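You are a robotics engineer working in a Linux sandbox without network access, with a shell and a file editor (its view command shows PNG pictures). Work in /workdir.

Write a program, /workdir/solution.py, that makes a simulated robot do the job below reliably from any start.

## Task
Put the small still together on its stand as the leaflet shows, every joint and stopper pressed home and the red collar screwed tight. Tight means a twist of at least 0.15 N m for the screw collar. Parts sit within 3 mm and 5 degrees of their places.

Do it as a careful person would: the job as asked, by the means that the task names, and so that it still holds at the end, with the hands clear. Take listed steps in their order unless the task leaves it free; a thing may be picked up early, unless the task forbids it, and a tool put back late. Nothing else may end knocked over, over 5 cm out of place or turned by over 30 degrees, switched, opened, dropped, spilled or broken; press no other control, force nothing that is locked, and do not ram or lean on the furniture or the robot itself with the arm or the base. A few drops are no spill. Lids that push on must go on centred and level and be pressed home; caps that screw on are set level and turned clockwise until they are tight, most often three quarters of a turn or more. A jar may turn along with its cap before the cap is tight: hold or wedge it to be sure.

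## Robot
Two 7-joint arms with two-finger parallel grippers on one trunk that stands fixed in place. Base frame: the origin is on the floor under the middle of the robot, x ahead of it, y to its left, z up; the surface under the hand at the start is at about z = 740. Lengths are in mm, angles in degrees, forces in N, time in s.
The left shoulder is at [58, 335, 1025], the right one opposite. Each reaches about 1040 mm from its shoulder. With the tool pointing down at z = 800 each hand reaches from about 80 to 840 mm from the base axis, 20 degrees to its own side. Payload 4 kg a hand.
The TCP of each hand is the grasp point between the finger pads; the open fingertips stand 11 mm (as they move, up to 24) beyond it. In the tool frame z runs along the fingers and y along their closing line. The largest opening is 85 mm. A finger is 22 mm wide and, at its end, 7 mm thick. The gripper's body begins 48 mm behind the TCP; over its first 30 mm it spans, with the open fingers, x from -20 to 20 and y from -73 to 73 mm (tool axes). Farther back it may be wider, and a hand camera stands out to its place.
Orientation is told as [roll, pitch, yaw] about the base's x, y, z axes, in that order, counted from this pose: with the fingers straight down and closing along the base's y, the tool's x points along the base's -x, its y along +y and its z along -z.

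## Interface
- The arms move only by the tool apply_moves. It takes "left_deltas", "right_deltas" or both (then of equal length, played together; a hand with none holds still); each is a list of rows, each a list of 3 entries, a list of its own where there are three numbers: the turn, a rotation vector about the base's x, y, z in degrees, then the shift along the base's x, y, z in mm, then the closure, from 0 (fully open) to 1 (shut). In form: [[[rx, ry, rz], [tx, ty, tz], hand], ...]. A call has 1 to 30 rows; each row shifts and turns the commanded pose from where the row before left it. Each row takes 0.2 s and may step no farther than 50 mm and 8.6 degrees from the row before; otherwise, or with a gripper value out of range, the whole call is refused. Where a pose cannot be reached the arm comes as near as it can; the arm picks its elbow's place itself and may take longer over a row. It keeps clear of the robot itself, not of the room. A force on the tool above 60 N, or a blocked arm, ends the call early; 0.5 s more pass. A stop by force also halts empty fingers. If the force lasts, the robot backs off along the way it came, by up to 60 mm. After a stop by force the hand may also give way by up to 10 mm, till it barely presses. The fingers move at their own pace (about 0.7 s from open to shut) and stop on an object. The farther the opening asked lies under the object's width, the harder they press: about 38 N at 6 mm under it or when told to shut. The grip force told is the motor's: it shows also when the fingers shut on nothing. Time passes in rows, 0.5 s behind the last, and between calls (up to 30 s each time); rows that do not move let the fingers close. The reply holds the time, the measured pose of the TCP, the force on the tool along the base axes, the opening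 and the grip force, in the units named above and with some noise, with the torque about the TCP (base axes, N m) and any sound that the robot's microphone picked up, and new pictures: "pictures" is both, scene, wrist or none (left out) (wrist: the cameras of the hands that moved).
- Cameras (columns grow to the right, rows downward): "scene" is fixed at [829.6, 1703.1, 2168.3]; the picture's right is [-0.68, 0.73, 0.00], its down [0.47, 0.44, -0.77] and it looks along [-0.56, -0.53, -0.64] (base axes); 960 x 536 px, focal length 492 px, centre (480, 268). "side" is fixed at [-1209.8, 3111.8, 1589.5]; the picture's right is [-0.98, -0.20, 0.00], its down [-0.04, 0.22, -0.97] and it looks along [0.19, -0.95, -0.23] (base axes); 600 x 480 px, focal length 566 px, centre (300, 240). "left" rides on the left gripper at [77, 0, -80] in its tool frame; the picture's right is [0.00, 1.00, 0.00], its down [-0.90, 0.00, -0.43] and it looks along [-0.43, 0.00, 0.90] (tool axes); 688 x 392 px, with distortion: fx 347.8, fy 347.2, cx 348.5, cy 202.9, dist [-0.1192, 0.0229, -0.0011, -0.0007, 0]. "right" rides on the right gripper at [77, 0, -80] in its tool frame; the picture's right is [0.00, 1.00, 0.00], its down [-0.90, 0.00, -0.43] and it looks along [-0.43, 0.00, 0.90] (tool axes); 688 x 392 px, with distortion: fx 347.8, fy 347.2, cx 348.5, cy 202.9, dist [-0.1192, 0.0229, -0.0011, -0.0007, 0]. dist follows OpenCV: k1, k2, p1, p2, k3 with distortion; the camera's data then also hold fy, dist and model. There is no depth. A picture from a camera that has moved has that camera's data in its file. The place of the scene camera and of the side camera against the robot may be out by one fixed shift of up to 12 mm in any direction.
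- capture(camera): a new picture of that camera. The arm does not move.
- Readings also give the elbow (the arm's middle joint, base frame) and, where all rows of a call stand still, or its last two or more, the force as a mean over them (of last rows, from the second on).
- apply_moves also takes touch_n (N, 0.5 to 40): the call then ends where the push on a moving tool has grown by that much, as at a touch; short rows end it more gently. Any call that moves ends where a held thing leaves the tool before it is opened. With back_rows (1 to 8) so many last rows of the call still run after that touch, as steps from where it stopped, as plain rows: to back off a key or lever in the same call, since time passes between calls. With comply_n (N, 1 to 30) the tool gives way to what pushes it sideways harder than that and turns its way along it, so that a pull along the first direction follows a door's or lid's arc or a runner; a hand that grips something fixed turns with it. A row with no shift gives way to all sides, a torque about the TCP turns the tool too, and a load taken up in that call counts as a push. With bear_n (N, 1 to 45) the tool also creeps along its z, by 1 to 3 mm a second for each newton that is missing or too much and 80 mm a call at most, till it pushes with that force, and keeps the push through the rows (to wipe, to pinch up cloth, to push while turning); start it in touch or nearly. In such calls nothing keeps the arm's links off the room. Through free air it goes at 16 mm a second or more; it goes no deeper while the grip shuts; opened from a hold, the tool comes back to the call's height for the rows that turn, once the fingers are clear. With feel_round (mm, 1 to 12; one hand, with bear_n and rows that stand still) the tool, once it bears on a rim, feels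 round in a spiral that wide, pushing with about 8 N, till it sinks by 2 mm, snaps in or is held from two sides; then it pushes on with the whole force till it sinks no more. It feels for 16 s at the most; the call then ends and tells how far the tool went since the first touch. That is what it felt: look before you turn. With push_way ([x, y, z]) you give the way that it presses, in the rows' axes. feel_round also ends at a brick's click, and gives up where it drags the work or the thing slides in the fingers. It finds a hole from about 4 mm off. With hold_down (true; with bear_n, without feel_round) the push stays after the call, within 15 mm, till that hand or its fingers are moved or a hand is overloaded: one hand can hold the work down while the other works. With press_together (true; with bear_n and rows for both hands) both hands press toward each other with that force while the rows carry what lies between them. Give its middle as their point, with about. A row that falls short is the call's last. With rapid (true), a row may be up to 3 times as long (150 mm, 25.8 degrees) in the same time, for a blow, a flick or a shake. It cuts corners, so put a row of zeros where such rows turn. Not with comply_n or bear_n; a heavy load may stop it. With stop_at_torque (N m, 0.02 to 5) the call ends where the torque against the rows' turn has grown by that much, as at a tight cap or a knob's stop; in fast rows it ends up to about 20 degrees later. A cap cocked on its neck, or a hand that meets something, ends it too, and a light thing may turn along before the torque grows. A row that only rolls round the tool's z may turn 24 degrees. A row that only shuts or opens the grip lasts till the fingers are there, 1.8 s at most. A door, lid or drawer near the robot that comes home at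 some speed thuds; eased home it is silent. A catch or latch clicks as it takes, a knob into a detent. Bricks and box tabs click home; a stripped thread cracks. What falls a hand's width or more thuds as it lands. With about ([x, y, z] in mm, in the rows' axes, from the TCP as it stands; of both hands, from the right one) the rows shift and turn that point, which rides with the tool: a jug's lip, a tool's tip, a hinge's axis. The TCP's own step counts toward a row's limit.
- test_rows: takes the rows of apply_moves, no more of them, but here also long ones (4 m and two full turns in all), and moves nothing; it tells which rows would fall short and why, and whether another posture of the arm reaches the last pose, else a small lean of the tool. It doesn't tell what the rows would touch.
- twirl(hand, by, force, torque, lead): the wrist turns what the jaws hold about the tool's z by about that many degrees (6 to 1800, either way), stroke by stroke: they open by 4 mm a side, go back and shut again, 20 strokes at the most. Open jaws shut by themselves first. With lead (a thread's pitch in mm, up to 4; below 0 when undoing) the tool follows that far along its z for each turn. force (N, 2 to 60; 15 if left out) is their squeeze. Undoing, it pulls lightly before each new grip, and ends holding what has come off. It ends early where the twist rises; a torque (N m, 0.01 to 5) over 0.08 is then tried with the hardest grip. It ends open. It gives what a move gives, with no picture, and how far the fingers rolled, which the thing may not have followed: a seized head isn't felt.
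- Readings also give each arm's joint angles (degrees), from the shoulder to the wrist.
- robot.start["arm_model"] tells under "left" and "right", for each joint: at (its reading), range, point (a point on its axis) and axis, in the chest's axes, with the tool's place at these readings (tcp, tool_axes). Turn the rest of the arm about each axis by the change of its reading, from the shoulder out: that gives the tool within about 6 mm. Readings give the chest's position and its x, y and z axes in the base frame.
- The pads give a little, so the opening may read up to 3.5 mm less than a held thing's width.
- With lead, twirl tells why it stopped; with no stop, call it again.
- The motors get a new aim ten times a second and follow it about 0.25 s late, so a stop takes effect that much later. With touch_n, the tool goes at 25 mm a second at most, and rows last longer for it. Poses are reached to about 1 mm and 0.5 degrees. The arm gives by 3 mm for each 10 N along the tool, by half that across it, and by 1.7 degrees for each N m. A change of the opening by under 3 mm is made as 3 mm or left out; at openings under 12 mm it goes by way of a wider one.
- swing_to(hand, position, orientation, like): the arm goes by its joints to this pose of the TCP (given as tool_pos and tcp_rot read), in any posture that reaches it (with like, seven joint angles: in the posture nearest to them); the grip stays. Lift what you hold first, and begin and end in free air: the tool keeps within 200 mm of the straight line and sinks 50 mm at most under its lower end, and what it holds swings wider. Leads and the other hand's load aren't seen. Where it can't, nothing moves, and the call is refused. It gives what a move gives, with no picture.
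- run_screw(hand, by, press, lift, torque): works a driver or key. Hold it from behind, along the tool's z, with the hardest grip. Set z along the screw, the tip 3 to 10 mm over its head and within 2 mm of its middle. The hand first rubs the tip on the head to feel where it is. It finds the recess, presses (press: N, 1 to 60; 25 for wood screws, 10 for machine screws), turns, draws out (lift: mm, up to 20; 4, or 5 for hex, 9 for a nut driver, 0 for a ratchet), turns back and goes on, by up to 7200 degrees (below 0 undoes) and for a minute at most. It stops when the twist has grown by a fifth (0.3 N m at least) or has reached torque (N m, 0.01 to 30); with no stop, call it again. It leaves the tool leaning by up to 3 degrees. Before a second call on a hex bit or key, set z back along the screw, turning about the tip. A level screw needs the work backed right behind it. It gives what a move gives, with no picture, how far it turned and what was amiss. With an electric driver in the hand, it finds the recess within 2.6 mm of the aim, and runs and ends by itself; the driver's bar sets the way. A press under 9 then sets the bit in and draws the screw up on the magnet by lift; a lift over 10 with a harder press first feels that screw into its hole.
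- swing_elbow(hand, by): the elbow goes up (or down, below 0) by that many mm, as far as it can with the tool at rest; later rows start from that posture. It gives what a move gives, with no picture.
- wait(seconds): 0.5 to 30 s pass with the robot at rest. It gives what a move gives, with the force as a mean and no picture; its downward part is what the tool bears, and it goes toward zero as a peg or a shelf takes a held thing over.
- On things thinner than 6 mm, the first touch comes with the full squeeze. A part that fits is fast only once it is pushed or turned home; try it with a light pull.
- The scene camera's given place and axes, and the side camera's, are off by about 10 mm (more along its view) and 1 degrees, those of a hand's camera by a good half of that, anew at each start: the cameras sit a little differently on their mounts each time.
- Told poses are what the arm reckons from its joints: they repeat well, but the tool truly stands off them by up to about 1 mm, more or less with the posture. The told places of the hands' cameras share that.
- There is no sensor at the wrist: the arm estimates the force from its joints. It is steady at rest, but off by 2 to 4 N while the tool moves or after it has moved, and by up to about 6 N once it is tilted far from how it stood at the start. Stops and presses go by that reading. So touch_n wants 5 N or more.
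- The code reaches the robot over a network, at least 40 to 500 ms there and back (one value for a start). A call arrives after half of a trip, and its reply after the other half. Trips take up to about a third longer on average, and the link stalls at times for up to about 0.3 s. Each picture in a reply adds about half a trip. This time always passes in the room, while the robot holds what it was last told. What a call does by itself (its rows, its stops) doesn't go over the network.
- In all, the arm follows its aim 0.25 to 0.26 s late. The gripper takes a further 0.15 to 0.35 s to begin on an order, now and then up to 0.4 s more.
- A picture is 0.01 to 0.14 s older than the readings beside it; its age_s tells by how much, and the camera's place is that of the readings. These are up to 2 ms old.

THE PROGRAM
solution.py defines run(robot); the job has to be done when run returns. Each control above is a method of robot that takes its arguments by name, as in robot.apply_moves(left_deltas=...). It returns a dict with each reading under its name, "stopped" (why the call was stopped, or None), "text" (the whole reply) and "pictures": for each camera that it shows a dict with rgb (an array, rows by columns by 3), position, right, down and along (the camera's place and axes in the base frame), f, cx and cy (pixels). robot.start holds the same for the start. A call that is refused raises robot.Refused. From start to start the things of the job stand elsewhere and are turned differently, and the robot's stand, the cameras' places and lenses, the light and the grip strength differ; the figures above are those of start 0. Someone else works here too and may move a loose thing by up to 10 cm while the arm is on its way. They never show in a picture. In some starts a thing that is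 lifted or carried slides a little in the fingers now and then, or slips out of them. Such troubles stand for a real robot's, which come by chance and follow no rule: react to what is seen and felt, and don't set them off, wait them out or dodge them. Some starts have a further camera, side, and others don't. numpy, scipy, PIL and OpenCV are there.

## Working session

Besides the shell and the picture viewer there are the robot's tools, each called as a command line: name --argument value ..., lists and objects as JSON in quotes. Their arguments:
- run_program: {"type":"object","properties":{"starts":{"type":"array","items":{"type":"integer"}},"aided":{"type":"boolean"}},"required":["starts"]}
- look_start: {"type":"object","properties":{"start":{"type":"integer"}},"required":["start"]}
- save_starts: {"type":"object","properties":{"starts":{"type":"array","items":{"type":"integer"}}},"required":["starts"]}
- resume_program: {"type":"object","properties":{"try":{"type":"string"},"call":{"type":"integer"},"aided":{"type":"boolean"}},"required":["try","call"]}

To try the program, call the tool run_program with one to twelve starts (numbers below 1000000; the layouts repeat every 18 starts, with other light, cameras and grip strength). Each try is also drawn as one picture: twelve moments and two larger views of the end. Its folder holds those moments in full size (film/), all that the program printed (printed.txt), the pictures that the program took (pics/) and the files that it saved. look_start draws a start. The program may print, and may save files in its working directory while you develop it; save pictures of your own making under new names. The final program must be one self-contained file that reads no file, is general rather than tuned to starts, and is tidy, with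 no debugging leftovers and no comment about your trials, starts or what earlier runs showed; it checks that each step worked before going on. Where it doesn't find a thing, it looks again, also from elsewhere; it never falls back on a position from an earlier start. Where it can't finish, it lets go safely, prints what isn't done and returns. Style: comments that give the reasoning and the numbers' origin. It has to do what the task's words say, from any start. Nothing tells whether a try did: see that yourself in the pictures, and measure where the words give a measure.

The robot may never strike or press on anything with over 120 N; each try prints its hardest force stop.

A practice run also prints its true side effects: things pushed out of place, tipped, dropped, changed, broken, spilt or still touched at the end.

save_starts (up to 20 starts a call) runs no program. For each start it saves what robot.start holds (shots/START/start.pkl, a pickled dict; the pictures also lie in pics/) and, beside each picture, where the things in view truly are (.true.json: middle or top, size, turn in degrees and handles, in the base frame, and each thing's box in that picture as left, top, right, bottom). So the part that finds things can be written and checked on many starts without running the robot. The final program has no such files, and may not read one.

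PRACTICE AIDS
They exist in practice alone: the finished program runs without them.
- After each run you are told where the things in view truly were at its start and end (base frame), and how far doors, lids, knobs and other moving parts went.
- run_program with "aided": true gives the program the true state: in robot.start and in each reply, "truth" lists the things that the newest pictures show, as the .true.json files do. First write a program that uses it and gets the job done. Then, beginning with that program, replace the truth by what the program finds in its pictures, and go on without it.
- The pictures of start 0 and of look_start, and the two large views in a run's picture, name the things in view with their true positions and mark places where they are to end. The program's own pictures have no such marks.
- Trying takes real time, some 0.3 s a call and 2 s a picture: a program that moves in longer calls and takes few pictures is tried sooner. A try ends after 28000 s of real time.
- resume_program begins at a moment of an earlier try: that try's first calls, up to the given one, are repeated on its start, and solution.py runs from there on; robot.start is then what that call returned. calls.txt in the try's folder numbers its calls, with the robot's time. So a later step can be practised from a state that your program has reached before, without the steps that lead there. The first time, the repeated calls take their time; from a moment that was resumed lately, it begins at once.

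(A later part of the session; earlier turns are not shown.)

```bash
cd /workdir && cat src/i_job.py
```

```text
# ---------------------------------------------------------------- handling a part

STANDING = ("heating block", "cork mat", "flask", "cooling block", "receiver", "sleeve", "bridge", "stopper", "plug", "bush", "collar")
TOUCH = 6.0  # N; the force is reckoned from the joints, so a lighter touch can't be told


def upright(T):
    """The pose with the same origin and heading whose z is straight up."""
    return pose(frame(Z, T[:3, 0]), T[:3, 3])


class Handler(Bench):
    """Takes parts up, carries them and puts them down on the table."""

    def __init__(self, robot):
        super().__init__(robot)
        self.shunned = []  # tool poses from which a try has failed
        self.inspected = None  # the part that a close look has just found

    def planner(self, name, things=None, arms=None):
        return Planner(name, arms or self.arms, self.room, things or self.things(name), self.shunned)

    def free_spots(self, name):
        """Two places on either side where a part and a hand have most room, within easy reach."""
        grid = np.array([(x, y, self.table + 10) for x in range(340, 661, 20) for y in range(-480, 481, 20)])
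        stand = self.places["stand"][:3, 3]
        room = np.minimum(self.things(name).distance(grid), np.minimum(grid[:, 0] - stand[0] + 320, grid[:, 1] - stand[1] + 560))
        worth, spots = np.minimum(room, 150) - np.hypot(grid[:, 0] - 460, np.abs(grid[:, 1]) - 260) / 8, []
        for side in (1, -1, 1, -1):
            spots.append(grid[np.argmax(np.where(side * grid[:, 1] > 0, worth, -np.inf))] * (1, 1, 0))
            worth[np.linalg.norm(grid[:, :2] - spots[-1][:2], axis=1) < 120] = -1e3
        return np.array(spots)

    def table_places(self, name, T, count=1):
        """Sets of poses in which a part that is now at T can be left on the table, each with their costs:
        standing, and in so many of the ways of lying that are nearest to T."""
        rests, sets = usual_rests(name, self.table), []
        lying = sorted((rest for rest in rests[1:] if rest[2, 2] < 0.5), key=lambda rest: -rest[2, :3] @ T[2, :3])
        standing = [rests[name == "bridge"]] if name in STANDING else []
        for rest in standing + lying[:count]:
            turned = spin(np.arange(0, 360, 30.0)) @ shifted(rest, -carry(rest, [PARTS[name].middle])[0] * (1, 1, 0))
            places = shifted(turned[:, None], self.free_spots(name)).reshape(-1, 4, 4)
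            room = room_for(part_balls(name), places, self.things(name))
            if (room > 15).any():
                sets.append((places[room > 15], 0.5 * (rest[2, 2] > 0.5 and bool(lying)) + (40 - room[room > 15]) / 25))
        return sets

    def pick(self, name, move):
        """Takes the part, after making sure that it is still there, and lifts it."""
        arm, grasp, views = move.arm, move.grasp, []
        self.shunned.append(self.places[name] @ grasp.T)
        arm.set_gap(grasp.opening)
        self.go(arm, pick_way(self.places[name] @ grasp.T))
        start = arm.T
        try:
            for back in (14, 0):
                views.append(self.view(arm))
                T, score = self.measure(name, self.places[name], views, doubt(1, 4, 3, 1))
                say("  seen", score, carry(T, [PARTS[name].middle]) - carry(self.places[name], [PARTS[name].middle]), off(name, T))
                # Glass seen along its axis shows little; then the close look's place is kept.
                if score > 0.35:
                    self.places[name] = at_rest(name, T, self.table)
                elif score < 0.08 or back and self.inspected != name:
                    raise Trouble(f"the {name} isn't where it was")
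                # A tilted arm may feel a touch where there is none, so only the third one counts.
                T = self.places[name] @ grasp.T @ pose(p=-back * Z)
                if all(arm.move(T, step=5 if back else 2, touch=10) for _ in range(3)):
                    raise Trouble(f"the hand met something on its way to the {name}")
            arm.set_gap(max(0, grasp.width - SQUEEZE[name]))
            say("  grip", arm.gap, grasp.width, arm.force)
            if not -min(6, SQUEEZE[name] - 0.7) < arm.gap - grasp.width < 3:
                raise Trouble(f"the fingers didn't get hold of the {name}")
        except Trouble:
            arm.set_gap(grasp.opening)
            arm.move(start, step=8)
            self.inspect(name)
            self.inspected = name
            raise
        # The fingers push the part to the middle between them.
        grip = inverse(arm.T) @ self.places.pop(name)
        arm.holds, arm.grip, self.inspected = name, shifted(grip, -(grip @ grasp.T)[1, 3] * Y), None
        self.shunned.pop()
        arm.move(shifted(arm.T, BACK * Z), step=8)

    def in_hand(self, arm, own, views):
        """Measures how the part sits in the fingers, which it may have slid through, and tells whether it
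        was seen. The hand's own view helps to tell what has happened; the other hand's give the place."""
        name, grasp, T = arm.holds, inverse(arm.grip), arm.T @ arm.grip
        axes, roll = block_diag(arm.T[:3, :3], arm.T[:3, :3]), np.append(T[:3, 2], NONE) * np.radians(4) * (name in BRANCHED)

        def sure(*spread):
            spread = axes @ np.diag(np.append(np.radians(spread[:3]), spread[3:]) ** 2) @ axes.T
            return np.linalg.inv(spread + np.outer(roll, roll))
        rolls = spin(np.array([0, 5, -5.0] if name in ("adaptor", "condenser") else [0.0]))
        found, score = self.measure(name, T, [own, *views], sure(0.25, 0.4, 0.25, 2, 2, 2), rolls)
        # Between flat pads a part can turn about their closing line and slide along them, and little else.
        slides = [NONE, 7 * X, -7 * X, 7 * Z, -7 * Z] if score < 0.45 else [NONE]
        tries = np.array([grasp @ pose(turn(angle * Y), slide) @ arm.grip for angle in (0, 6, -6, 14, -14) for slide in slides])
        slid, slid_score = self.measure(name, T, [own, *views], sure(1, 5, 1, 4, 2, 4), (tries[:, None] @ rolls).reshape(-1, 4, 4))
        say("  held", score, twist(found, T, NONE) * np.repeat([57.3, 1], 3), slid_score, twist(slid, T, NONE) * np.repeat([57.3, 1], 3))
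        # A part with few edges in sight can seem to fit a little better when askew, so that has to be a good fit.
        if slid_score > score + 0.06 and (slid_score > 0.45 or score < 0.25):
            found, score = slid, slid_score
        refit = self.measure(name, found, views, sure(0.25, 0.4, 0.25, 2, 2, 2))
        found, score = refit if refit[1] > 0.25 else (found, score)
        say("  ->", score, off(name, found))
        if score > 0.25:
            arm.grip = inverse(arm.T) @ found
        return score > 0.25

    def bring(self, arm, goals, rise, first=None):
        """Carries the held part to rise above first, or else above the best of the goals that the hand
        can get to as it now holds it. Gives the pose taken."""
        held = Grasps(inverse(arm.grip)[None], np.array([arm.gap]), np.array([arm.gap + 6]), np.zeros(1))
        costs = self.planner(arm.holds, arms=[arm]).costs(held, goals)[0, 0]
        others = [goals[k] for k in np.argsort(costs)[:6] if np.isfinite(costs[k])]
        for goal in others if first is None else [first, *others]:
            with contextlib.suppress(NoWay):
                self.go(arm, place_way(goal @ held.T[0], rise))
                return goal
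        raise NoWay(f"the {arm.holds} can't be brought to its place")

    def lower(self, arm, T, lowest=-3.0, step=1.0):
        """Goes down till it touches or is lowest above T; gives how far above T it then is."""
        arm.move(shifted(T, lowest * Z), step, TOUCH)
        say("  low", arm.T[2, 3] - T[2, 3], arm.force)
        return arm.T[2, 3] - T[2, 3]

    def release(self, arm, opening):
        """Opens the fingers and draws them back. What load was left on them makes the arm spring as they
        open, which is taken back first."""
        T = arm.T
        arm.set_gap(opening)
        if np.linalg.norm(arm.T[:3, 3] - T[:3, 3]) > 0.7:
            arm.move(T)
        arm.back_off(self.world(arm))

    def let_go(self, arm, opening):
        self.places[arm.holds], arm.holds = arm.T @ arm.grip, None
        self.release(arm, opening)

    def put_down(self, arm, move=None):
        """Leaves the held part on the table, at the move's goal if there is one."""
        name, sets = arm.holds, self.table_places(arm.holds, arm.T @ arm.grip, 4)
        try:
            goal = self.bring(arm, np.concatenate([np.zeros((0, 4, 4)), *(places for places, _ in sets)]), HOVER + 10, move and move.goal)
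        except NoWay:
            # Then it is set down as it hangs under the hand, and may topple.
            down = pose(turn(np.outer(np.arange(0, 360, 45.0), Z))[:, None] @ TOOL_DOWN, self.free_spots(name))
            reach = (arm.balls()[:, 2] + arm.balls()[:, 3]).max()
            goal = self.bring(arm, shifted(down.reshape(-1, 4, 4), (self.table + reach + 2) * Z) @ arm.grip, HOVER + 10)
        self.in_hand(arm, self.view(arm), self.look(arm.other, carry(arm.T @ arm.grip, PARTS[name].marks), 2, name))
        T = goal @ inverse(arm.grip)
        arm.settle(shifted(T, 15 * Z))
        self.lower(arm, T)
        self.let_go(arm, move.grasp.opening if move else arm.gap + 10)
        self.places[name] = goal

    def way_aside(self, name, things=None):
        """The cheapest Move that takes a part to a free place on the table, or None."""
        planner, best = self.planner(name, things), None
        for places, cost in self.table_places(name, self.places[name]):
            best = planner.move(self.places[name], places, HOVER, cost, best.cost if best else 16.0) or best
        return best

    def set_aside(self, names):
        """Moves the first of these parts that can be moved, and tells whether there was one."""
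        for name in names:
            if move := self.way_aside(name):
                say("aside", name, move.arm.side, move.cost, move.goal[:3, 3])
                self.pick(name, move)
                self.put_down(move.arm, move)
                return True
        return False

    def near(self, name, poses, within):
        """The other loose parts that come so near to this one at any of the poses, the nearest first."""
        room = {other: room_for(part_balls(name), poses, PARTS[other].solids.at(self.places[other]), 200).min()
                for other in self.loose() if other != name}
        return sorted((other for other in room if room[other] < within), key=room.get)


# ---------------------------------------------------------------- building the still

IN_STILL = doubt(0.2, 1, 2, 1.5)  # a part that stands in the still, as the other hand's camera sees it
TOWER = ("receiver", "adaptor", "condenser", "drying tube")  # joined to each other, but loose in their block
ASIDES = np.array([NONE, *(1.3 * level(np.arange(0, 360, 90.0)))])  # a cone finds its socket from 1.5 mm off
TIGHT = 0.3  # N m; twice what the task asks, since the torque is only reckoned from the joints
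PITCH = 2.4  # the collar sinks by 7.5 mm in a little over three turns


class Job(Handler):
    """Fits the parts in the leaflet's order. A part is fitted once it has been let go of in its place, and
    home once that has been heard, felt or seen."""

    def __init__(self, robot):
        super().__init__(robot)
        self.unfound, self.home, self.placer = set(), set(), self.arms[0]  # placer: the arm last at the still
        self.screwed = 0.0  # how far the collar has been turned

    def seat(self, step):
        """The part's pose in the finished still."""
        base = self.places["stand"] if step.base == "stand" else self.seat(next(s for s in STEPS if s.name == step.base))
        return pose(turn((step.yaw or 0) * Z), carry(base, [step.seat])[0])

    def goals(self, step):
        """The poses in which the fingers may let go of the part, and their costs. The adaptor may go in any
        way round, since the receiver can be turned with it afterwards."""
        angles = np.arange(0, 360 if step.yaw is None or step.name == "adaptor" else 1, 15.0)
        return shifted(self.seat(step), step.short * Z) @ spin(angles), (step.name == "adaptor") * np.sqrt(np.abs(wrap(angles)) / 45)

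    def cornered(self):
        """The loose parts near the stand that a hand could hardly get at once the still has grown."""
        places, names = dict(self.places), []
        for step in STEPS:
            if step.name in self.loose():
                things = Solids.union(SHAPES[name].solids.at(T) for name, T in places.items() if name != step.name)
                off_stand = carry(inverse(places["stand"]) @ places[step.name], PARTS[step.name].marks)
                if np.abs(off_stand[:, 1]).min() < 240 and off_stand[:, 0].max() > -150:
                    later, now = self.way_aside(step.name, things), self.way_aside(step.name)
                    say("  cornered?", step.name, now and now.cost, later and later.cost)
                    if now and (not later or later.cost > max(6, now.cost + 2.5)):
                        names.append(step.name)
            places[step.name] = self.seat(step)
        return names

    def plan(self, step):
        """The next Move for this step, or None, and whether it brings the part to its seat. Where no one
        grasp serves well at both ends, the part stops over on the table."""
        name, rise = step.name, step.depth - step.short + HOVER
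        planner, T, (goals, dislike) = self.planner(name), self.places[name], self.goals(step)
        best = direct = planner.move(T, goals, rise, dislike)
        if not direct or direct.cost > 6:
            for places, cost in self.table_places(name, T):
                best = planner.by_way_of(T, places, cost + 2.5, goals, rise, best.cost if best else 25.0) or best
        return best, best is direct

    def pieces(self, names, T):
        """The rods of these parts, in the frame T."""
        return [replace(r, **dict(zip("ab", carry(inverse(T) @ self.places[name], [r.a, r.b])))) for name in names for r in PARTS[name].rods]

    def tower_foot(self):
        """The frame of the cold tower: the middle of its foot, with x toward the side arm."""
        return pose(self.places["adaptor"][:3, :3], self.places["receiver"][:3, 3])

    def move_tower(self, foot):
        change = foot @ inverse(self.tower_foot())
        self.places.update({name: change @ self.places[name] for name in TOWER if name in self.fitted})

    def sight_tower(self, views):
        """Measures how the cold tower is turned and how it leans; its block leaves it 5 degrees for that."""
        names, foot = [name for name in TOWER if name in self.fitted], self.tower_foot()
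        tries = pose(turn(list(itertools.product((0, 2, -2), (0, 2, -2, 4), (0, 6, -6)))))
        found, score = best_fit(Shape(self.pieces(names, foot)), foot, views, doubt(1.5, 4, 2, 1.5), self.screens(*names), tries)
        if score > 0.3:
            self.move_tower(found)
< truncated lines 259-361 >
...it, so on that way only the column can be in its way.
        room = np.minimum(room_for(hand_balls(opening), ways[:, :3], self.things(), 20).min(1) + 3,
                          room_for(hand_balls(opening), ways[:, 2:], PARTS["column"].solids.at(self.places["column"]), 20).min(1))
        cost = np.where(room > 1, (20 - room) / 8 + 20 * tilt_cost(T[:, 2, 2]) + 2 * (rise < 28), np.inf)
        found = [arm.reach(ways, Solids.union([self.room, self.things()])) for arm in arms]
        costs = np.array([cost + strain + np.abs(q - arm.q).max(1) / 100 + shun_right * (arm.sign < 0) for arm, (q, strain) in zip(arms, found)])
        a, k = np.unravel_index(np.argmin(costs), costs.shape)
        say("  over", arms[a].side, costs[a, k], angle_between(T[k, :3, 2], -Z), room[k])
        if not np.isfinite(costs[a, k]):
            raise NoWay("no hand can get over that part of the still")
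        arms[a].set_gap(opening)
        self.go(arms[a], ways[k])
        return arms[a], T[k]

    def face_tower(self):
        """Turns the cold tower by its top socket toward where the side arm points away from the hot one.
        Tells whether it was seen to stand so already."""
        names, foot = [name for name in TOWER if name in self.fitted], self.tower_foot()
        top = PARTS[names[:3][-1]].rods[2].b
        points = np.concatenate([carry(self.places[name], PARTS[name].marks) for name in names[1:]])
        if not self.sight_tower(self.look(self.placer.other, points, 2, *names)):
            raise Trouble("the cold tower can't be made out")
        angle = wrap(-90 - heading(self.tower_foot()[:3, 0]))
        if abs(angle) < 2.5:
            return True
        leaning = carry(self.places[names[:3][-1]], [top])[0]
        point = np.append(foot[:2, 3], leaning[2] - 14)
        opening = 38 + 2 * np.linalg.norm(leaning[:2] - point[:2])
        arm, T = self.over(point, 24.6, opening, (0,), angle)
        arm.settle(T)
        arm.set_gap(10)
        for share in (0.5, 1):
            arm.move(T @ spin(-share * angle), step=9)
        self.move_tower(self.tower_foot() @ spin(angle))
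        self.release(arm, opening)
        self.placer = arm
        return False

    def locate(self, step):
        """Looks for a fitted part on its seat, on the way down to it or cocked in its mouth. Gives its pose, or None."""
        name, T, shape = step.name, self.places[step.name], PARTS[step.name]
        high, sure = pose(p=np.outer(np.arange(0, min(step.depth, 30) + 1, 5.0), Z)), doubt(1.5, 3, 2, 2)
        found, score = self.measure(name, T, [self.view(self.placer)], sure, high)
        say("  after", score, found[:3, 3] - T[:3, 3], angle_between(found[:3, 2], Z), off(name, found))
        # From above, a height is hard to tell, and a cocked bush looks much like a level one.
        if score < 0.45 or found[2, 3] - T[2, 3] > 4 or name == "bush":
            views = self.look(self.placer.other, carry(T, shape.marks), 3, name, step.base)
            aside = self.measure(name, T, views, sure, high)
            # From one of these tilts to the next, the part's corners move by 3 mm, which the fit can bridge.
            tilts = np.degrees(np.arange(3.0, 10, 3) / np.linalg.norm(shape.hull - shape.middle, axis=1).max())
            R = turn(np.multiply.outer(tilts, level(np.arange(0, 360, 45.0)))).reshape(-1, 3, 3)
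            cocked = self.measure(name, T, views, ASKEW, pose(R, 5.5 * Z - 3 * R[:, :, 2]))
            say("  after", aside[1], aside[0][:3, 3] - T[:3, 3], angle_between(aside[0][:3, 2], Z), off(name, aside[0]), cocked[1], angle_between(cocked[0][:3, 2], Z), off(name, cocked[0]))
            aside = cocked if cocked[1] > aside[1] + 0.1 else aside
            found, score = aside if aside[1] > 0.3 else (found, score)
        return found if score > 0.3 else None

    def lost(self, name, T=None):
        """Counts a part that isn't on its seat as loose again, at T if that is known, and gives the Trouble that says so."""
        self.fitted.remove(name)
        if T is None:
            self.inspect(name)
        else:
            self.places[name] = T
        self.inspected = name
        return Trouble(f"the {name} didn't stay in its place")

    def press_on(self, step, T, force, x=0.0):
        """Presses with the fingertips on the top of the leg at x of the part, which is at T or lower. Gives how
        far above its seat they then felt it to be."""
        top = max((r for r in PARTS[step.name].rods if r.a[0] == r.b[0] == x), key=lambda r: r.b[2])
        gap, point = max(0, 2 * top.rb - 13), carry(T, [top.b])[0]  # the 7 mm thick fingers cover the rim on either side
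        arm, tool = self.over(point, gap, gap, (0, 8, -8, 16, -16))
        high = point[2] - carry(self.places[step.name], [top.b])[0, 2]
        tool = shifted(tool, (min(top.rb, 11) * abs(tool[2, 0]) - high) * Z)
        arm.settle(shifted(tool, (high + 10) * Z))
        arm.press(force, max(self.lower(arm, tool, -8), 0) + 4)
        left, self.placer = arm.T[2, 3] - tool[2, 3], arm
        say("  pressed on", left)
        arm.back_off(self.world(arm))
        if left < -6.5:
            raise self.lost(step.name)
        return left

    def take_hold(self, names, arms, others=Solids()):
        """Grips the first of these fitted parts that one of the arms can get at, and gives that arm."""
        for name in names:
            T = self.places[name]
            if move := self.planner(name, Solids.union([self.things(name), others]), arms).move(T, T[None], 0):
                break
        else:
            raise NoWay(f"the {names[0]} can't be held")
        arm, tool = move.arm, T @ move.grasp.T
        say("  holder", name, arm.side, move.cost, angle_between(tool[:3, 2], -Z), move.grasp.T[:3, 3], move.grasp.width, tool[:3, 1])
        arm.set_gap(move.grasp.opening)
        self.go(arm, pick_way(tool)[:5], make_room=arm.other in arms)
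        if not all(arm.move(tool, step=3, touch=10) for _ in range(3)):
            arm.set_gap(max(0, move.grasp.width - SQUEEZE[name]))
        say("  grip", arm.gap, arm.force)
        if abs(arm.gap - move.grasp.width) > 4:
            self.release(arm, move.grasp.opening)
            raise Trouble(f"the fingers didn't get hold of the {name}")
        return arm

    def tighten(self, T):
        """One hand screws the collar at T down, while the other keeps the still from turning along, which would
        tip the cold tower over. Tells whether the collar took the torque twice."""
        point, stops = carry(T, [(0, 0, 4)])[0], 0
        # The bridge is free to be held only from the right.
        arm, tool = self.over(point, 26, 46, (0,), shun_right=10)
        # The turning fingers sweep 60 mm round the point, and the camera 105 mm.
        arm.claim = Solids.union(Solids.cylinder(point + up * Z, point + 400 * Z, radius) for up, radius in ((-8, 60), (85, 105)))
        # The bridge gives a lever; the column is held by friction alone.
        holder = self.take_hold(("bridge", "column"), [arm.other], Solids.union([arm.solids(), arm.claim]))
        try:
            seen, score = self.measure("collar", T, [self.view(arm)], doubt(0.3, 1, 2, 0.3))
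            say("  collar", score, seen[:3, 3] - T[:3, 3], off("collar", seen))
            x, y, top = tool[:3, 3] + (seen - T)[:3, 3] * (score > 0.3) * (1, 1, 0)
            for _ in range(8):
                # Each call leaves the tool a little askew.
                arm.settle(pose(frame(-Z, arm.T[:3, 0]), (x, y, np.clip(arm.T[2, 3], top - 7.5, top))))
                reply = arm.call("twirl", hand=arm.side, by=450, force=25, torque=TIGHT, lead=PITCH)
                arm.closure, self.screwed = 1 - arm.gap / OPEN, self.screwed + abs(reply["fingers rolled"])
                say("  twirl", arm.T[:3, 3] - (x, y, top), reply["fingers rolled"], reply["strokes"], reply["stopped"], arm.other.force)
                stops = stops + 1 if "twist" in (reply["stopped"] or "") else 0
                if stops > 1 and abs(reply["fingers rolled"]) < 45:
                    return True
            return False
        finally:
            for hand in (arm, holder):
                self.release(hand, min(hand.gap + 10, OPEN))

    def secure(self, step):
        """Does the next thing that a fitted part needs, and tells whether it is all done."""
        name, snaps = step.name, self.placer.snaps
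        if name not in self.home:
            T = self.locate(step)
            if (name in (*SQUAT, "gauze", "collar")) if T is None else angle_between(T[:3, 2], Z) > 15:
                raise self.lost(name, T)
            # Any other part that doesn't show is felt for.
            T = shifted(self.places[name], max(5, min(step.depth, 20)) * Z) if T is None else T
            left = T[2, 3] - self.places[name][2, 3]
            if name == "collar":
                # A collar that has jammed takes the torque as well; if that comes early, its height is felt.
                home = self.tighten(T) and (self.screwed > 1000 or self.press_on(step, self.places[name], 0) < 1.5)
            elif step.press:
                self.press_on(step, T, 36, SPAN * (name == "bridge"))
                home = self.placer.snaps > snaps
            else:
                # A slight tilt of the small bush doesn't show, so it is always pressed level.
                home = left < 4 and name != "bush" or self.press_on(step, T, 15) < 2.5
            if not home:
                raise Trouble(f"the {name} isn't home")
            self.home.add(name)
        return name not in ("adaptor", "drying tube") or self.face_tower()

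    def true_up(self):
        """Pressing the plug and the stopper home draws the whole still toward its cold side and turns the cold
        tower, each by up to 3 mm. Puts one of these right, and tells whether there was no need to."""
        steps = [step for step in STEPS if step.name in ("plug", "stopper", "collar")]
        seats = np.array([self.seat(step) for step in steps])
        views = self.look(self.placer.other, seats[:, :3, 3] + 15 * Z, 3, "plug", "stopper", "collar", "bridge", "drying tube", "thermometer")
        fits = [self.measure(step.name, T, views, IN_STILL, pose(p=3 * ASIDES)) for step, T in zip(steps, seats)]
        say("  still", *(x for step, (T, score), seat in zip(steps, fits, seats) for x in (score, T[:3, 3] - seat[:3, 3], off(step.name, T))))
        if min(score for _, score in fits) < 0.3:
            raise Trouble("the finished still can't be made out")
        plug, stopper, collar = (T[:3, 3] for T, _ in fits)
        drawn, turned = (stopper + collar - seats[1:, :3, 3].sum(0))[1] / 2, wrap(heading(plug - stopper) + 90)
        axis = pose(p=stopper)
        if abs(drawn) > 1.4:
            names, error = ("bridge",), pose(p=drawn * Y)
        elif abs(turned) > 2:
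            names, error = ("drying tube", "plug"), axis @ spin(turned) @ inverse(axis)
        else:
            return True
        say("  true up", drawn, turned)
        places = dict(self.places)
        self.places.update({name: error @ places[name] for name in names})
        try:
            self.placer = arm = self.take_hold(names, self.arms)
        finally:
            self.places = places
        arm.move(inverse(error) @ arm.T, step=1)
        self.release(arm, arm.gap + 10)
        return False

    def advance(self, step):
        """Does the next thing that brings this step's part nearer to its seat."""
        name = step.name
        for arm in self.arms:
            if arm.holds:
                self.put_down(arm)
        if name in self.missing() or self.missing() - self.unfound:
            self.take_stock(self.survey())
            self.unfound = self.missing()
            if name in self.unfound:
                raise Trouble(f"the {name} wasn't found")
        lifted = shifted(self.places[name], np.outer(np.arange(6, BACK, 4), Z))
        falling = shifted(self.seat(step), np.outer(np.arange(0, step.depth + HOVER, 5), Z))
        if self.set_aside(self.near(name, falling, 6) + self.near(name, lifted, -1)):
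            return
        move, final = self.plan(step)
        if not move:
            # In the open there are more ways to take it; else its neighbours have to make room.
            cramped = [name] * bool(room_for(part_balls(name), self.places[name], self.things(name), 90) < 80)
            if not self.set_aside(cramped + self.near(name, np.array([self.places[name], self.seat(step)]), 90)):
                raise Trouble(f"no way was found to take the {name}")
            return
        say(name, move.arm.side, final, move.cost, move.goal[:3, 3], heading(move.goal[:3, 0]), "tilts", angle_between((self.places[name] @ move.grasp.T)[:3, 2], -Z), angle_between((move.goal @ move.grasp.T)[:3, 2], -Z))
        self.pick(name, move)
        if final:
            self.insert(move.arm, step, move)
        else:
            self.put_down(move.arm, move)

    def do(self, step):
        troubles = []
        for _ in range(12):
            try:
                if step.name not in self.fitted:
                    self.advance(step)
                elif self.secure(step):
                    return
            except Trouble as trouble:
                say("!!", trouble)
                troubles.append(trouble)
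                if len(troubles) > 4:
                    break
        raise troubles[-1] if troubles else Trouble(f"the {step.name} couldn't be fitted")

    def finish(self):
        for _ in range(5):
            with contextlib.suppress(Trouble):
                if self.true_up():
                    return
        raise Trouble("the still wasn't seen to stand true")

    def prepare(self):
        """Takes stock, and moves the parts that would be walled in later."""
        for tries_left in (2, 1, 0):
            try:
                self.get_to_know()
                break
            except Trouble as trouble:
                say("!!", trouble)
                if not tries_left:
                    raise
        for name in self.cornered():
            with contextlib.suppress(Trouble):
                if name in self.places and not any(arm.holds for arm in self.arms):
                    self.set_aside([name])

    def stand_back(self):
        """Puts down what a hand still holds and takes both hands away from the work."""
        for arm in self.arms:
            for _ in range(3):
                with contextlib.suppress(Trouble):
                    if arm.holds:
                        self.put_down(arm)
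                    self.park(arm)
                    break


def run(robot):
    job = Job(robot)
    try:
        job.prepare()
        for step in STEPS:
            job.do(step)
        job.finish()
        print("The still is built.")
    except Trouble as trouble:
        print(f"Stopped, since {trouble}. Not done: {', '.join(step.name for step in STEPS if step.name not in job.home)}.")
    finally:
        job.stand_back()
```

```bash
cd /workdir && sed -n 255,365p src/i_job.py
```

```text
        tries = pose(turn(list(itertools.product((0, 2, -2), (0, 2, -2, 4), (0, 6, -6)))))
        found, score = best_fit(Shape(self.pieces(names, foot)), foot, views, doubt(1.5, 4, 2, 1.5), self.screens(*names), tries)
        if score > 0.3:
            self.move_tower(found)
        say("  tower", score, heading(found[:3, 0]), angle_between(found[:3, 2], Z), off(names[-1], self.places[names[-1]]))
        return score > 0.3

    def mouth(self, base, point, views):
        """Where the views show this point of the base, or None. All joined pieces right under it count,
        since the mouth itself may be clear glass."""
        shape, T, names = SHAPES[base], self.places[base], [base]
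        if base not in PLAY:
            T, point = T @ pose(p=point), NONE
            under = {name: [r for r in self.pieces([name], T) if np.abs([r.a[:2], r.b[:2]]).max() < 5 and r.b[2] > -80]
                     for name in self.fitted if name not in PLAY}
            shape, names = Shape(sum(under.values(), [])), [name for name in under if under[name]]
        found, score = best_fit(shape, T, views, doubt(0.02, 0.2, 2, 1) if base == "stand" else IN_STILL, self.screens(*names), pose(p=3 * ASIDES))
        say("  mouth", score, (carry(found, [point]) - carry(T, [point]))[0])
        return carry(found, [point])[0] if score > 0.3 else None

    def line_up(self, arm, step, goal):
        """Has the other hand's camera look at the held part and the mouths under it from two sides, so that
        its own errors are the same for both. Gives the tool's pose with the part on its seat, and the base's mouth."""
        name, views, own = step.name, [], self.view(arm)
        mouths, anchor = [(step.base, step.seat + step.depth * Z)], step.depth * Z
        if name == "bridge":
            mouths, anchor = [*mouths, ("column", PARTS["column"].marks[-1])], anchor + HOT_TIP
        for lowest in (25, 15):
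            points = [carry(self.places[base], [point])[0] - 15 * Z for base, point in mouths]
            views += self.look(arm.other, [*points, *carry(arm.T @ arm.grip, PARTS[name].marks)], 2, name, *dict(mouths), lowest=lowest)
            if name == "bridge":
                self.sight_tower(views)
            found = [self.mouth(base, point, views) for base, point in mouths]
            if self.in_hand(arm, own, views) and all(point is not None for point in found):
                R = (goal if name in BRANCHED else upright(arm.T @ arm.grip))[:3, :3]
                return pose(R, found[-1] - R @ anchor) @ inverse(arm.grip), found[0]
        raise Trouble(f"the {name} and its seat can't be made out")

    def hook(self, arm, seated, mouth):
        """The drying tube makes the cold tower lean. So the bridge is tipped by 6 degrees, which lets its cold
        cone go 8 mm into that tower while the hot one stays 4.5 mm over the column, and draws the tower
        upright. Gives the tool's pose for that, or None if the cone didn't go in."""
        bridge = seated @ arm.grip
        R = turn(-6 * bridge[:3, 1]) @ bridge[:3, :3]
        for aside in ASIDES:
            T = pose(R, mouth + aside - 8 * Z) @ inverse(arm.grip)
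            arm.settle(shifted(T, 12 * Z))
            if self.lower(arm, T, 0) < 2.5:
                return pose(R, carry(bridge, [HOT_TIP])[0] + (21 + 4.5) * Z - R @ HOT_TIP) @ inverse(arm.grip)
            arm.move(shifted(T, 12 * Z), step=2)
        return None

    def enter(self, arm, step, seated, start):
        """Lowers the held part from start and presses it home, if it is a joint. Tells whether it is in;
        where it has landed on the rim, it goes back."""
        snaps = arm.snaps
        arm.settle(start)
        # The bridge's cones have to go halfway in without a touch; else one of them is beside its socket.
        if step.name != "bridge" or self.lower(arm, seated, 12) < 13.2:
            left = self.lower(arm, seated, step.short - 3, 1 if step.depth < 50 else 2)
            if step.press and left < step.depth - 1.7 and arm.snaps == snaps:
                arm.press(step.press, max(left, 1) + 3)
                left = arm.T[2, 3] - seated[2, 3]
            if arm.snaps > snaps:
                self.home.add(step.name)
            if step.name in self.home or left < step.depth * (0.25 if step.name == "bridge" else 0.5 if step.press or step.depth < 16 else 0.75):
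                return True
        arm.move(start, step=2)
        return False

    def insert(self, arm, step, move):
        """Puts the held part on its seat. Where it lands on the rim instead, it tries the spots round about
        and then looks again."""
        name, rise = step.name, step.depth - step.short + HOVER
        goal = self.bring(arm, self.goals(step)[0], rise, move.goal)
        for _ in range(3):
            seated, mouth = self.line_up(arm, step, goal)
            hover = shifted(seated, (step.depth + HOVER) * Z)
            try:
                arm.settle(shifted(seated, np.clip(arm.T[2, 3] - seated[2, 3], step.depth + 4, step.depth + HOVER) * Z))
                start = self.hook(arm, seated, mouth) if name == "bridge" else shifted(seated, (step.depth + 4) * Z)
                if start is not None and any(self.enter(arm, step, shifted(seated, aside), shifted(start, aside)) for aside in ASIDES):
                    break
            except Trouble:
                arm.move(shifted(arm.T, max(0, hover[2, 3] - arm.T[2, 3]) * Z), step=5)
                raise
            arm.move(shifted(arm.T, (hover[2, 3] - arm.T[2, 3]) * Z), step=5)
        else:
            self.shunned.append(seated)
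            raise Trouble(f"the {name} doesn't go onto its seat")
        self.fitted.append(name)
        self.let_go(arm, move.grasp.opening)
        self.places[name] = pose(upright(self.places[name])[:3, :3], self.seat(step)[:3, 3])
        if name == "bridge":
            self.move_tower(upright(self.tower_foot()))
        self.placer = arm

    def over(self, point, gap, opening, tilts, angle=0.0, shun_right=0.0):
        """Brings a hand over that point of the still, with room to turn by angle about it. Gives its arm,
        and the tool's pose with the middle between the fingertips at the point."""
        R = (turn(np.outer(np.arange(0, 360, 15.0), Z))[:, None] @ turn(np.outer(tilts, Y)) @ TOOL_DOWN).reshape(-1, 3, 3)
        T, arms = pose(R, point - fingertip(gap) * R[:, :, 2]), self.arms
        turns = pose(p=point) @ spin(np.linspace(0, angle, 1 + int(np.ceil(abs(angle) / 15)))) @ pose(p=-point)
        # The top of the still is near the end of an upright hand's reach; there the way down has to be short.
        T, rise = np.tile(T, (2, 1, 1)), np.repeat([28, 10], len(T))
        ways = np.concatenate([shifted(T[:, None], np.multiply.outer(np.outer(rise, (1, 0.4)), Z)), turns @ T[:, None]], 1)
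        # What the hand holds turns with it, so on that way only the column can be in its way.
        room = np.minimum(room_for(hand_balls(opening), ways[:, :3], self.things(), 20).min(1) + 3,
                          room_for(hand_balls(opening), ways[:, 2:], PARTS["column"].solids.at(self.places["column"]), 20).min(1))
        cost = np.where(room > 1, (20 - room) / 8 + 20 * tilt_cost(T[:, 2, 2]) + 2 * (rise < 28), np.inf)
        found = [arm.reach(ways, Solids.union([self.room, self.things()])) for arm in arms]
```

```bash
cd /workdir && cat src/h_bench.py src/a_head.py
```

```text
# ---------------------------------------------------------------- knowing what is where

AT_REST = doubt(3, 10, 10, 1.5)  # a part that rests as it usually does
ASKEW = doubt(10, 10, 10, 6)  # one that leans on something or lies on top of it
UNMOVED = doubt(0.5, 1, 0.5, 0.5)
MAST = Solids.box((-160, -110, 0), (60, 110, 1700))


def room_round(stand):
    """The bench with the walls ahead and on the right and the next table on the left. The stand is bolted
    to the bench's middle; these distances from it are measured."""
    boxes = [((-800, -612, -700), (447, 602, 0)), ((-900, -900, -700), (700, -612, 1500)),
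             ((447, -900, -700), (700, 900, 1500)), ((-900, 602, -700), (700, 1200, 60))]
    return Solids.union([*(Solids.box(stand + low, stand + high) for low, high in boxes), MAST])


def at_rest(name, T, table):
    """The usual rest that T is near to, at T's place and heading; or T itself if there is none."""
    middle = PARTS[name].middle
    for rest in usual_rests(name, table):
        if name not in BRANCHED:
            # A round part is rolled about its axis till the same side is up.
            rest = rest @ spin(heading(rest[2, :3]) - heading(T[2, :3]))
        off = angle_between(rest[2, :3], T[2, :3])
        if off < 4.5 and abs((carry(T, [middle]) - carry(rest, [middle]))[0, 2]) < 2.5:
            R = turn(off * unit(np.cross(T[:3, :3] @ rest[2, :3], Z))) @ T[:3, :3]
            return pose(R, np.append(carry(T, [middle])[0, :2], carry(rest, [middle])[0, 2]) - R @ middle)
    return T


class Bench:
    """The two arms and what they know of the things before them."""

    def __init__(self, robot):
        self.arms = [Arm(robot, side) for side in SIDES]
        self.arms[0].other, self.arms[1].other = self.arms[::-1]
        self.places, self.fitted = {}, []
        # Till the stand is found, all that the parts, the leaflet or the wall might take up is avoided.
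        self.room = Solids.union([Solids.box((200, -700, 0), (1100, 700, TABLE + 160)), MAST,
                                  Solids.box((880, -330, 0), (1100, 330, TABLE + 270)),
                                  Solids.box((-300, -900, 0), (1100, -490, 2000))])

    @property
    def table(self):
        return self.places["stand"][2, 3]

    def loose(self):
        """The parts that are known to lie about."""
        return [name for name in PARTS if name in self.places and name not in self.fitted]

    def missing(self):
        return PARTS.keys() - self.places.keys()

    def all_places(self):
        """The places of the things that stand and of those that are held."""
        return {**self.places, **{arm.holds: arm.T @ arm.grip for arm in self.arms if arm.holds}}

    def things(self, *without):
        return Solids.union(SHAPES[name].solids.at(T) for name, T in self.places.items() if name not in without)

    def world(self, arm, *without):
        """All that this arm has to keep clear of."""
        return Solids.union([self.room, self.things(*without), arm.other.solids(), arm.other.claim])

    def screens(self, *without):
        """What may hide a thing's edges; a little smaller than it is, so that what rests on it shows."""
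        things = Solids.union(SHAPES[name].opaque.at(T) for name, T in self.all_places().items() if name not in without)
        return Solids(things.T, things.half - 1.5, things.round)

    def view(self, arm):
        view, other = arm.view(), arm.other
        view.other_arm = other.solids(other.holds)
        return view

    def go(self, arm, way, make_room=True):
        """Brings an arm to the first of these poses, in a posture from which it can go through them all,
        and has the other arm make room for that."""
        way, other = np.reshape(way, (-1, 4, 4)), arm.other
        q, cost = arm.reach(way[None], Solids.union([self.room, self.things()]))
        if not np.isfinite(cost[0]):
            raise NoWay(f"the {arm.side} arm can't reach its place")
        arm.claim = arm.sweep(q[0], way[[0, len(way) // 2, -1]])
        if make_room:
            other.claim = Solids()
            if other.room(other.q, arm.claim) < 40:
                self.park(other)
        try:
            arm.travel(q[0], way[0], self.world(arm))
        except NoWay:
            if not make_room:
                raise
            self.park(other)
            arm.travel(q[0], way[0], self.world(arm))

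    def park(self, arm):
        """Takes an arm out of the way, high up on its own side."""
        spots = np.array([(340, 370, 1100), (200, 440, 1130), (520, 430, 1200), (120, 470, 1300)]) * (1, arm.sign, 1)
        T = pose(turn(np.outer(np.arange(0, 360, 45.0), Z))[:, None] @ turn([[0, 0, 0], [0, -30, 0], [0, -20, 0], [0, -70, 0]]) @ TOOL_DOWN, spots)
        T, world = T.reshape(-1, 4, 4), Solids.union([self.room, self.things(), arm.other.solids()])
        q, cost = arm.reach(T[:, None], world)
        cost += np.abs(q - arm.q).max(1) / 40 + np.arange(len(T)) % 4 / 2 + (40 - arm.room(q, world)) / 2
        cost += (40 - arm.room(q, arm.other.claim)) / 2
        if np.abs(q[np.argmin(cost)] - arm.q).max() > 10:
            arm.travel(q[np.argmin(cost)], T[np.argmin(cost)], world)

    def overlook(self, spots):
        """Pictures straight down on these spots from 410 mm, or from higher up where the still is in the way."""
        views = []
        for arm in self.arms:
            self.park(arm.other)
            for x, y in (spot for spot in spots if (spot[1] > 0) == (arm.sign > 0)):
                high = [pose(frame(-Z, -Y), (x, y, TABLE + up)) @ inverse(arm.eye.mount) for up in (410, 480, 550)]
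                for T in (T for T in high if room_for(arm.balls(), T, self.world(arm)) > 15):
                    with contextlib.suppress(NoWay):
                        self.go(arm, T)
                        views.append(self.view(arm))
                        break
        return views

    def survey(self):
        """Pictures of the whole bench; each spot shows in two or more."""
        return self.overlook([(x, side * y) for side in (1, -1)
                              for x, y in ((380, 130), (610, 130), (820, 150), (820, 370), (610, 370), (380, 370))])

    def volume(self, views, low=None, high=None):
        """Sorts the views' pixels by colour, leaving out those of the fixtures that have it themselves."""
        stand = self.places["stand"][:3, 3]
        for view in views:
            view.classify(Solids.box(stand + (-320, -603, -40), stand + (440, 600, -2)),
                          Solids.union([STAND.solids.at(self.places["stand"]), Solids.box(stand + (215, -215, 0), stand + (420, 215, 260))]))
            for name in FIXTURES.keys() & self.places.keys():
                own = {"stand": ("white", "black"), "leaflet": COLOURS}.get(name, ("brown",))
                view.unknown[view.cover(FIXTURES[name].solids.at(self.places[name]))] |= sum(1 << COLOURS.index(c) for c in own)
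        return Volume(views, stand[:2] - (320, 605) if low is None else low, stand[:2] + (445, 605) if high is None else high)

    def get_to_know(self):
        """Finds out how the cameras sit and where the fixtures and the parts are."""
        fingers, self.places = [], {}
        for arm in self.arms:
            self.park(arm)
            arm.eye = Eye()
            for gap in (OPEN, 50, 17, OPEN):
                arm.set_gap(gap)
                fingers.append(arm.view())
            if rough_mount(fingers[-4:]) < 0.4:
                raise Trouble(f"the {arm.side} camera doesn't show its fingers")
        calibrate(fingers, [])
        views = self.survey()
        for view in views:
            view.classify(Solids.box((330, -480, TABLE - 40), (980, 500, TABLE - 2)), Solids.box((760, -310, TABLE), (1100, 330, TABLE + 260)))
        volume = Volume(views, (300, -400), (760, 400))
        for name, shape in FIXTURES.items():
            found = search(shape, volume, [pose(p=(0, 0, TABLE + 4.5 * (name == "leaflet")))], doubt(0.02, 5, 10, 3),
                           yaws=np.arange(-20, 21, 2.0))
            if not found:
                raise Trouble(f"the {name} wasn't found")
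            self.places[name] = found[0][1]
            volume = self.volume(views)
        self.places = dict(zip(FIXTURES, calibrate(fingers + views, [(FIXTURES[name], self.places[name]) for name in FIXTURES])))
        self.room = room_round(self.places["stand"][:3, 3])
        self.take_stock(views)

    def fits(self, name, views):
        """How well a part shows at its place, from 0 to 1. One that is there reaches 0.6 to 0.9."""
        return self.measure(name, self.places[name], views, UNMOVED)[1] if name in self.places else 0.0

    def take_stock(self, views):
        """Goes through pictures of the whole bench for the parts that are missing or have moved."""
        for name in self.loose():
            if self.fits(name, views) < 0.45:
                del self.places[name]
        sought, volume = [name for name in PARTS if name in self.missing()], self.volume(views)
        self.find(sought, volume, usual_rests, AT_REST)
        for name in sorted(sought, key=lambda name: -self.fits(name, views)):
            # With the other parts known, the search isn't led astray by them.
            if self.fits(name, views) < 0.6:
                self.find([name], volume, usual_rests, AT_REST)
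            if self.fits(name, views) < 0.35:
                self.find_askew(name, volume)
            if 0 < self.fits(name, views) < 0.6:
                self.inspect(name)

    def find(self, names, volume, rests, sure):
        """Looks for these parts anew, wherever no other thing is known to be."""
        for name in names:
            self.places.pop(name, None)
        taken = self.things("wide rack", "long rack")
        candidates = [(score, name, T) for name in names
                      for score, T in search(PARTS[name], volume, rests(name, self.table), sure, self.screens(), taken)
                      if score > 0.15 and taken.distance(carry(T, PARTS[name].core)).min() > -2]
        for _, name, T in share_out(candidates) if candidates else ():
            self.places[name] = at_rest(name, T, self.table)

    def find_askew(self, name, volume):
        """Tries all odd rests of a part, and takes one that fits clearly better than the place it has."""
        T, score = self.places.get(name), self.fits(name, volume.views)
        self.find([name], volume, odd_rests, ASKEW)
        if T is not None and self.fits(name, volume.views) < score + 0.05:
            self.places[name] = T

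    def inspect(self, name):
        """Looks closely for a part within 100 mm of where it was last seen."""
        middle = carry(self.places[name], [PARTS[name].middle])[0]
        arm = self.arms[int(middle[1] < 0)]
        self.park(arm.other)
        views = self.look(arm, middle + 100 * level(np.arange(0, 360, 90.0)), 3, name, lowest=50)
        volume = self.volume(views, middle[:2] - 190, middle[:2] + 190)
        unmoved, score = self.measure(name, self.places[name], views, AT_REST)
        self.find([name], volume, usual_rests, AT_REST)
        if self.fits(name, views) < 0.55:
            self.find_askew(name, volume)
        if self.fits(name, views) < score - 0.1:
            self.places[name] = at_rest(name, unmoved, self.table)
        if self.fits(name, views) < 0.35:
            self.places.pop(name, None)

    def look(self, arm, points, count, *about, lowest=25):
        """Close pictures of these points on the things named in about, from well different sides."""
        points, views = np.asarray(points, float), []
        middle = (points.min(0) + points.max(0)) / 2
        size = np.linalg.norm(points - middle, axis=1).max()
        bearing, rise, far, roll = (a.ravel() for a in np.meshgrid(
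            np.arange(0, 360, 15.0), (lowest, lowest + 15, lowest + 30), max(175, 2.3 * size) * np.array([1, 1.25, 1.55]), (0, 90, 180, 270.0)))
        out = np.cos(np.radians(rise))[:, None] * level(bearing) + np.sin(np.radians(rise))[:, None] * Z
        cameras = pose(frame(-out, np.cross(Z, out)), middle + far[:, None] * out) @ spin(roll)
        tools, world, arm.claim = cameras @ inverse(arm.eye.mount), self.world(arm), Solids()
        # Rays go to a ring round each point; white behind a point makes frosted glass hard to see.
        ends = (points[:, None] + 9 * level(np.arange(0, 360, 60.0))).reshape(-1, 3)
        eyes = cameras[:, None, :3, 3]
        hidden = Solids.union([self.things(*about), arm.other.solids(*about)]).cross(ends + 12 * unit(eyes - ends), eyes)
        # The things in question hide each other too, where they stand far apart like the two towers.
        own = Solids.union(SHAPES[name].solids.at(T) for name, T in self.all_places().items() if name in about)
        hidden = (hidden | own.cross(ends + 70 * unit(eyes - ends), eyes, grow=4)).mean(1)
        white = Solids.union(FIXTURES[name].solids.at(self.places[name]) for name in ("stand", "leaflet"))
        cost = 8 * hidden + 3 * white.cross(ends, ends + 900 * unit(ends - eyes)).mean(1) + far / 60 + (rise - lowest) / 40
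        # The hand stays off the table as far as it can, since a loose part may have been moved.
        room, height = room_for(arm.balls(), tools, world, 45), room_for(arm.balls(), tools, self.room, 100)
        cost += np.where(room > 22, arm.strain(tools) + (45 - room) / 20 + (100 - height) / 30, np.inf)
        while len(views) < count and np.isfinite(cost.min()):
            near = np.linalg.norm(tools[:, :3, 3] - arm.T[:3, 3], axis=1) / 500
            best = np.argsort(cost + near)[:min(12, np.isfinite(cost).sum())]
            q, strain = arm.reach(tools[best, None], world)
            cost[best] += np.maximum(0, strain - arm.strain(tools[best]))
            k = np.argmin((cost + near)[best] + np.abs(q - arm.q).max(1) / 150)
            if cost[best[k]] < cost.min() + 1.5:
                with contextlib.suppress(NoWay):
                    arm.travel(q[k], tools[best[k]], Solids.union([self.room, self.things(), arm.other.solids()]))
                    views.append(self.view(arm))
                    # The next line of sight should cross this one at 60 to 120 degrees.
                    cost += np.maximum(0, np.abs(out @ out[best[k]]) - 0.5) * 14
                cost[best[k]] = np.inf
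        return views

    def measure(self, name, T, views, sure, tries=np.eye(4)[None]):
        """The pose near T that fits the views best and how well it does, from 0 to 1. tries are other
        poses to start from, in the thing's own frame."""
        return best_fit(SHAPES[name], T, views, sure, self.screens(name), tries)
"""Builds the small still of the leaflet on its stand.

Lengths are in mm, forces in N, angles in degrees. A pose is a 4 x 4 matrix in the base frame.
"""
import contextlib
import itertools
from dataclasses import dataclass, replace

import cv2
import numpy as np
from scipy.linalg import block_diag
from scipy.spatial.transform import Rotation

X, Y, Z = np.eye(3)
NONE = np.zeros(3)
SIDES = ("left", "right")


# ---------------------------------------------------------------- poses

def unit(v):
    v = np.asarray(v, float)
    return v / np.maximum(np.linalg.norm(v, axis=-1, keepdims=True), 1e-12)


def turn(rotvec):
    """Rotation matrices of rotation vectors."""
    v = np.asarray(rotvec, float)
    return Rotation.from_rotvec(v.reshape(-1, 3), degrees=True).as_matrix().reshape(v.shape + (3,))


def turn_of(R):
    """Rotation vectors of rotation matrices."""
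    R = np.asarray(R, float)
    return Rotation.from_matrix(R.reshape(-1, 3, 3)).as_rotvec(degrees=True).reshape(R.shape[:-1])


def pose(R=np.eye(3), p=(0.0, 0.0, 0.0)):
    R, p = np.asarray(R, float), np.asarray(p, float)
    T = np.zeros(np.broadcast_shapes(R.shape[:-2], p.shape[:-1]) + (4, 4))
    T[..., :3, :3], T[..., :3, 3], T[..., 3, 3] = R, p, 1.0
    return T


def spin(angle, axis=Z):
    return pose(turn(np.multiply.outer(angle, axis)))


def shifted(T, by):
    return pose(p=by) @ T


def inverse(T):
    R = np.swapaxes(T[..., :3, :3], -1, -2)
    return pose(R, -np.einsum("...ij,...j->...i", R, T[..., :3, 3]))


def carry(T, points):
    """Points (n x 3) moved by one pose or by each of many."""
    return np.asarray(points, float) @ np.swapaxes(T[..., :3, :3], -1, -2) + T[..., None, :3, 3]


def frame(z, x):
    """The rotation whose z is along z and whose x is as near to x as can be."""
    z = unit(z)
    y = unit(np.cross(z, x))
    return np.stack(np.broadcast_arrays(np.cross(y, z), y, z), -1)


def angle_between(a, b):
    return np.degrees(np.arccos(np.clip(np.sum(unit(a) * unit(b), -1), -1, 1)))


def wrap(angle):
    return (np.asarray(angle) + 180.0) % 360.0 - 180.0


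def heading(v):
    return np.degrees(np.arctan2(v[..., 1], v[..., 0]))


def level(angle):
    """The level unit vector with that heading."""
    a = np.radians(angle)
    return np.stack([np.cos(a), np.sin(a), 0 * a], -1)
```

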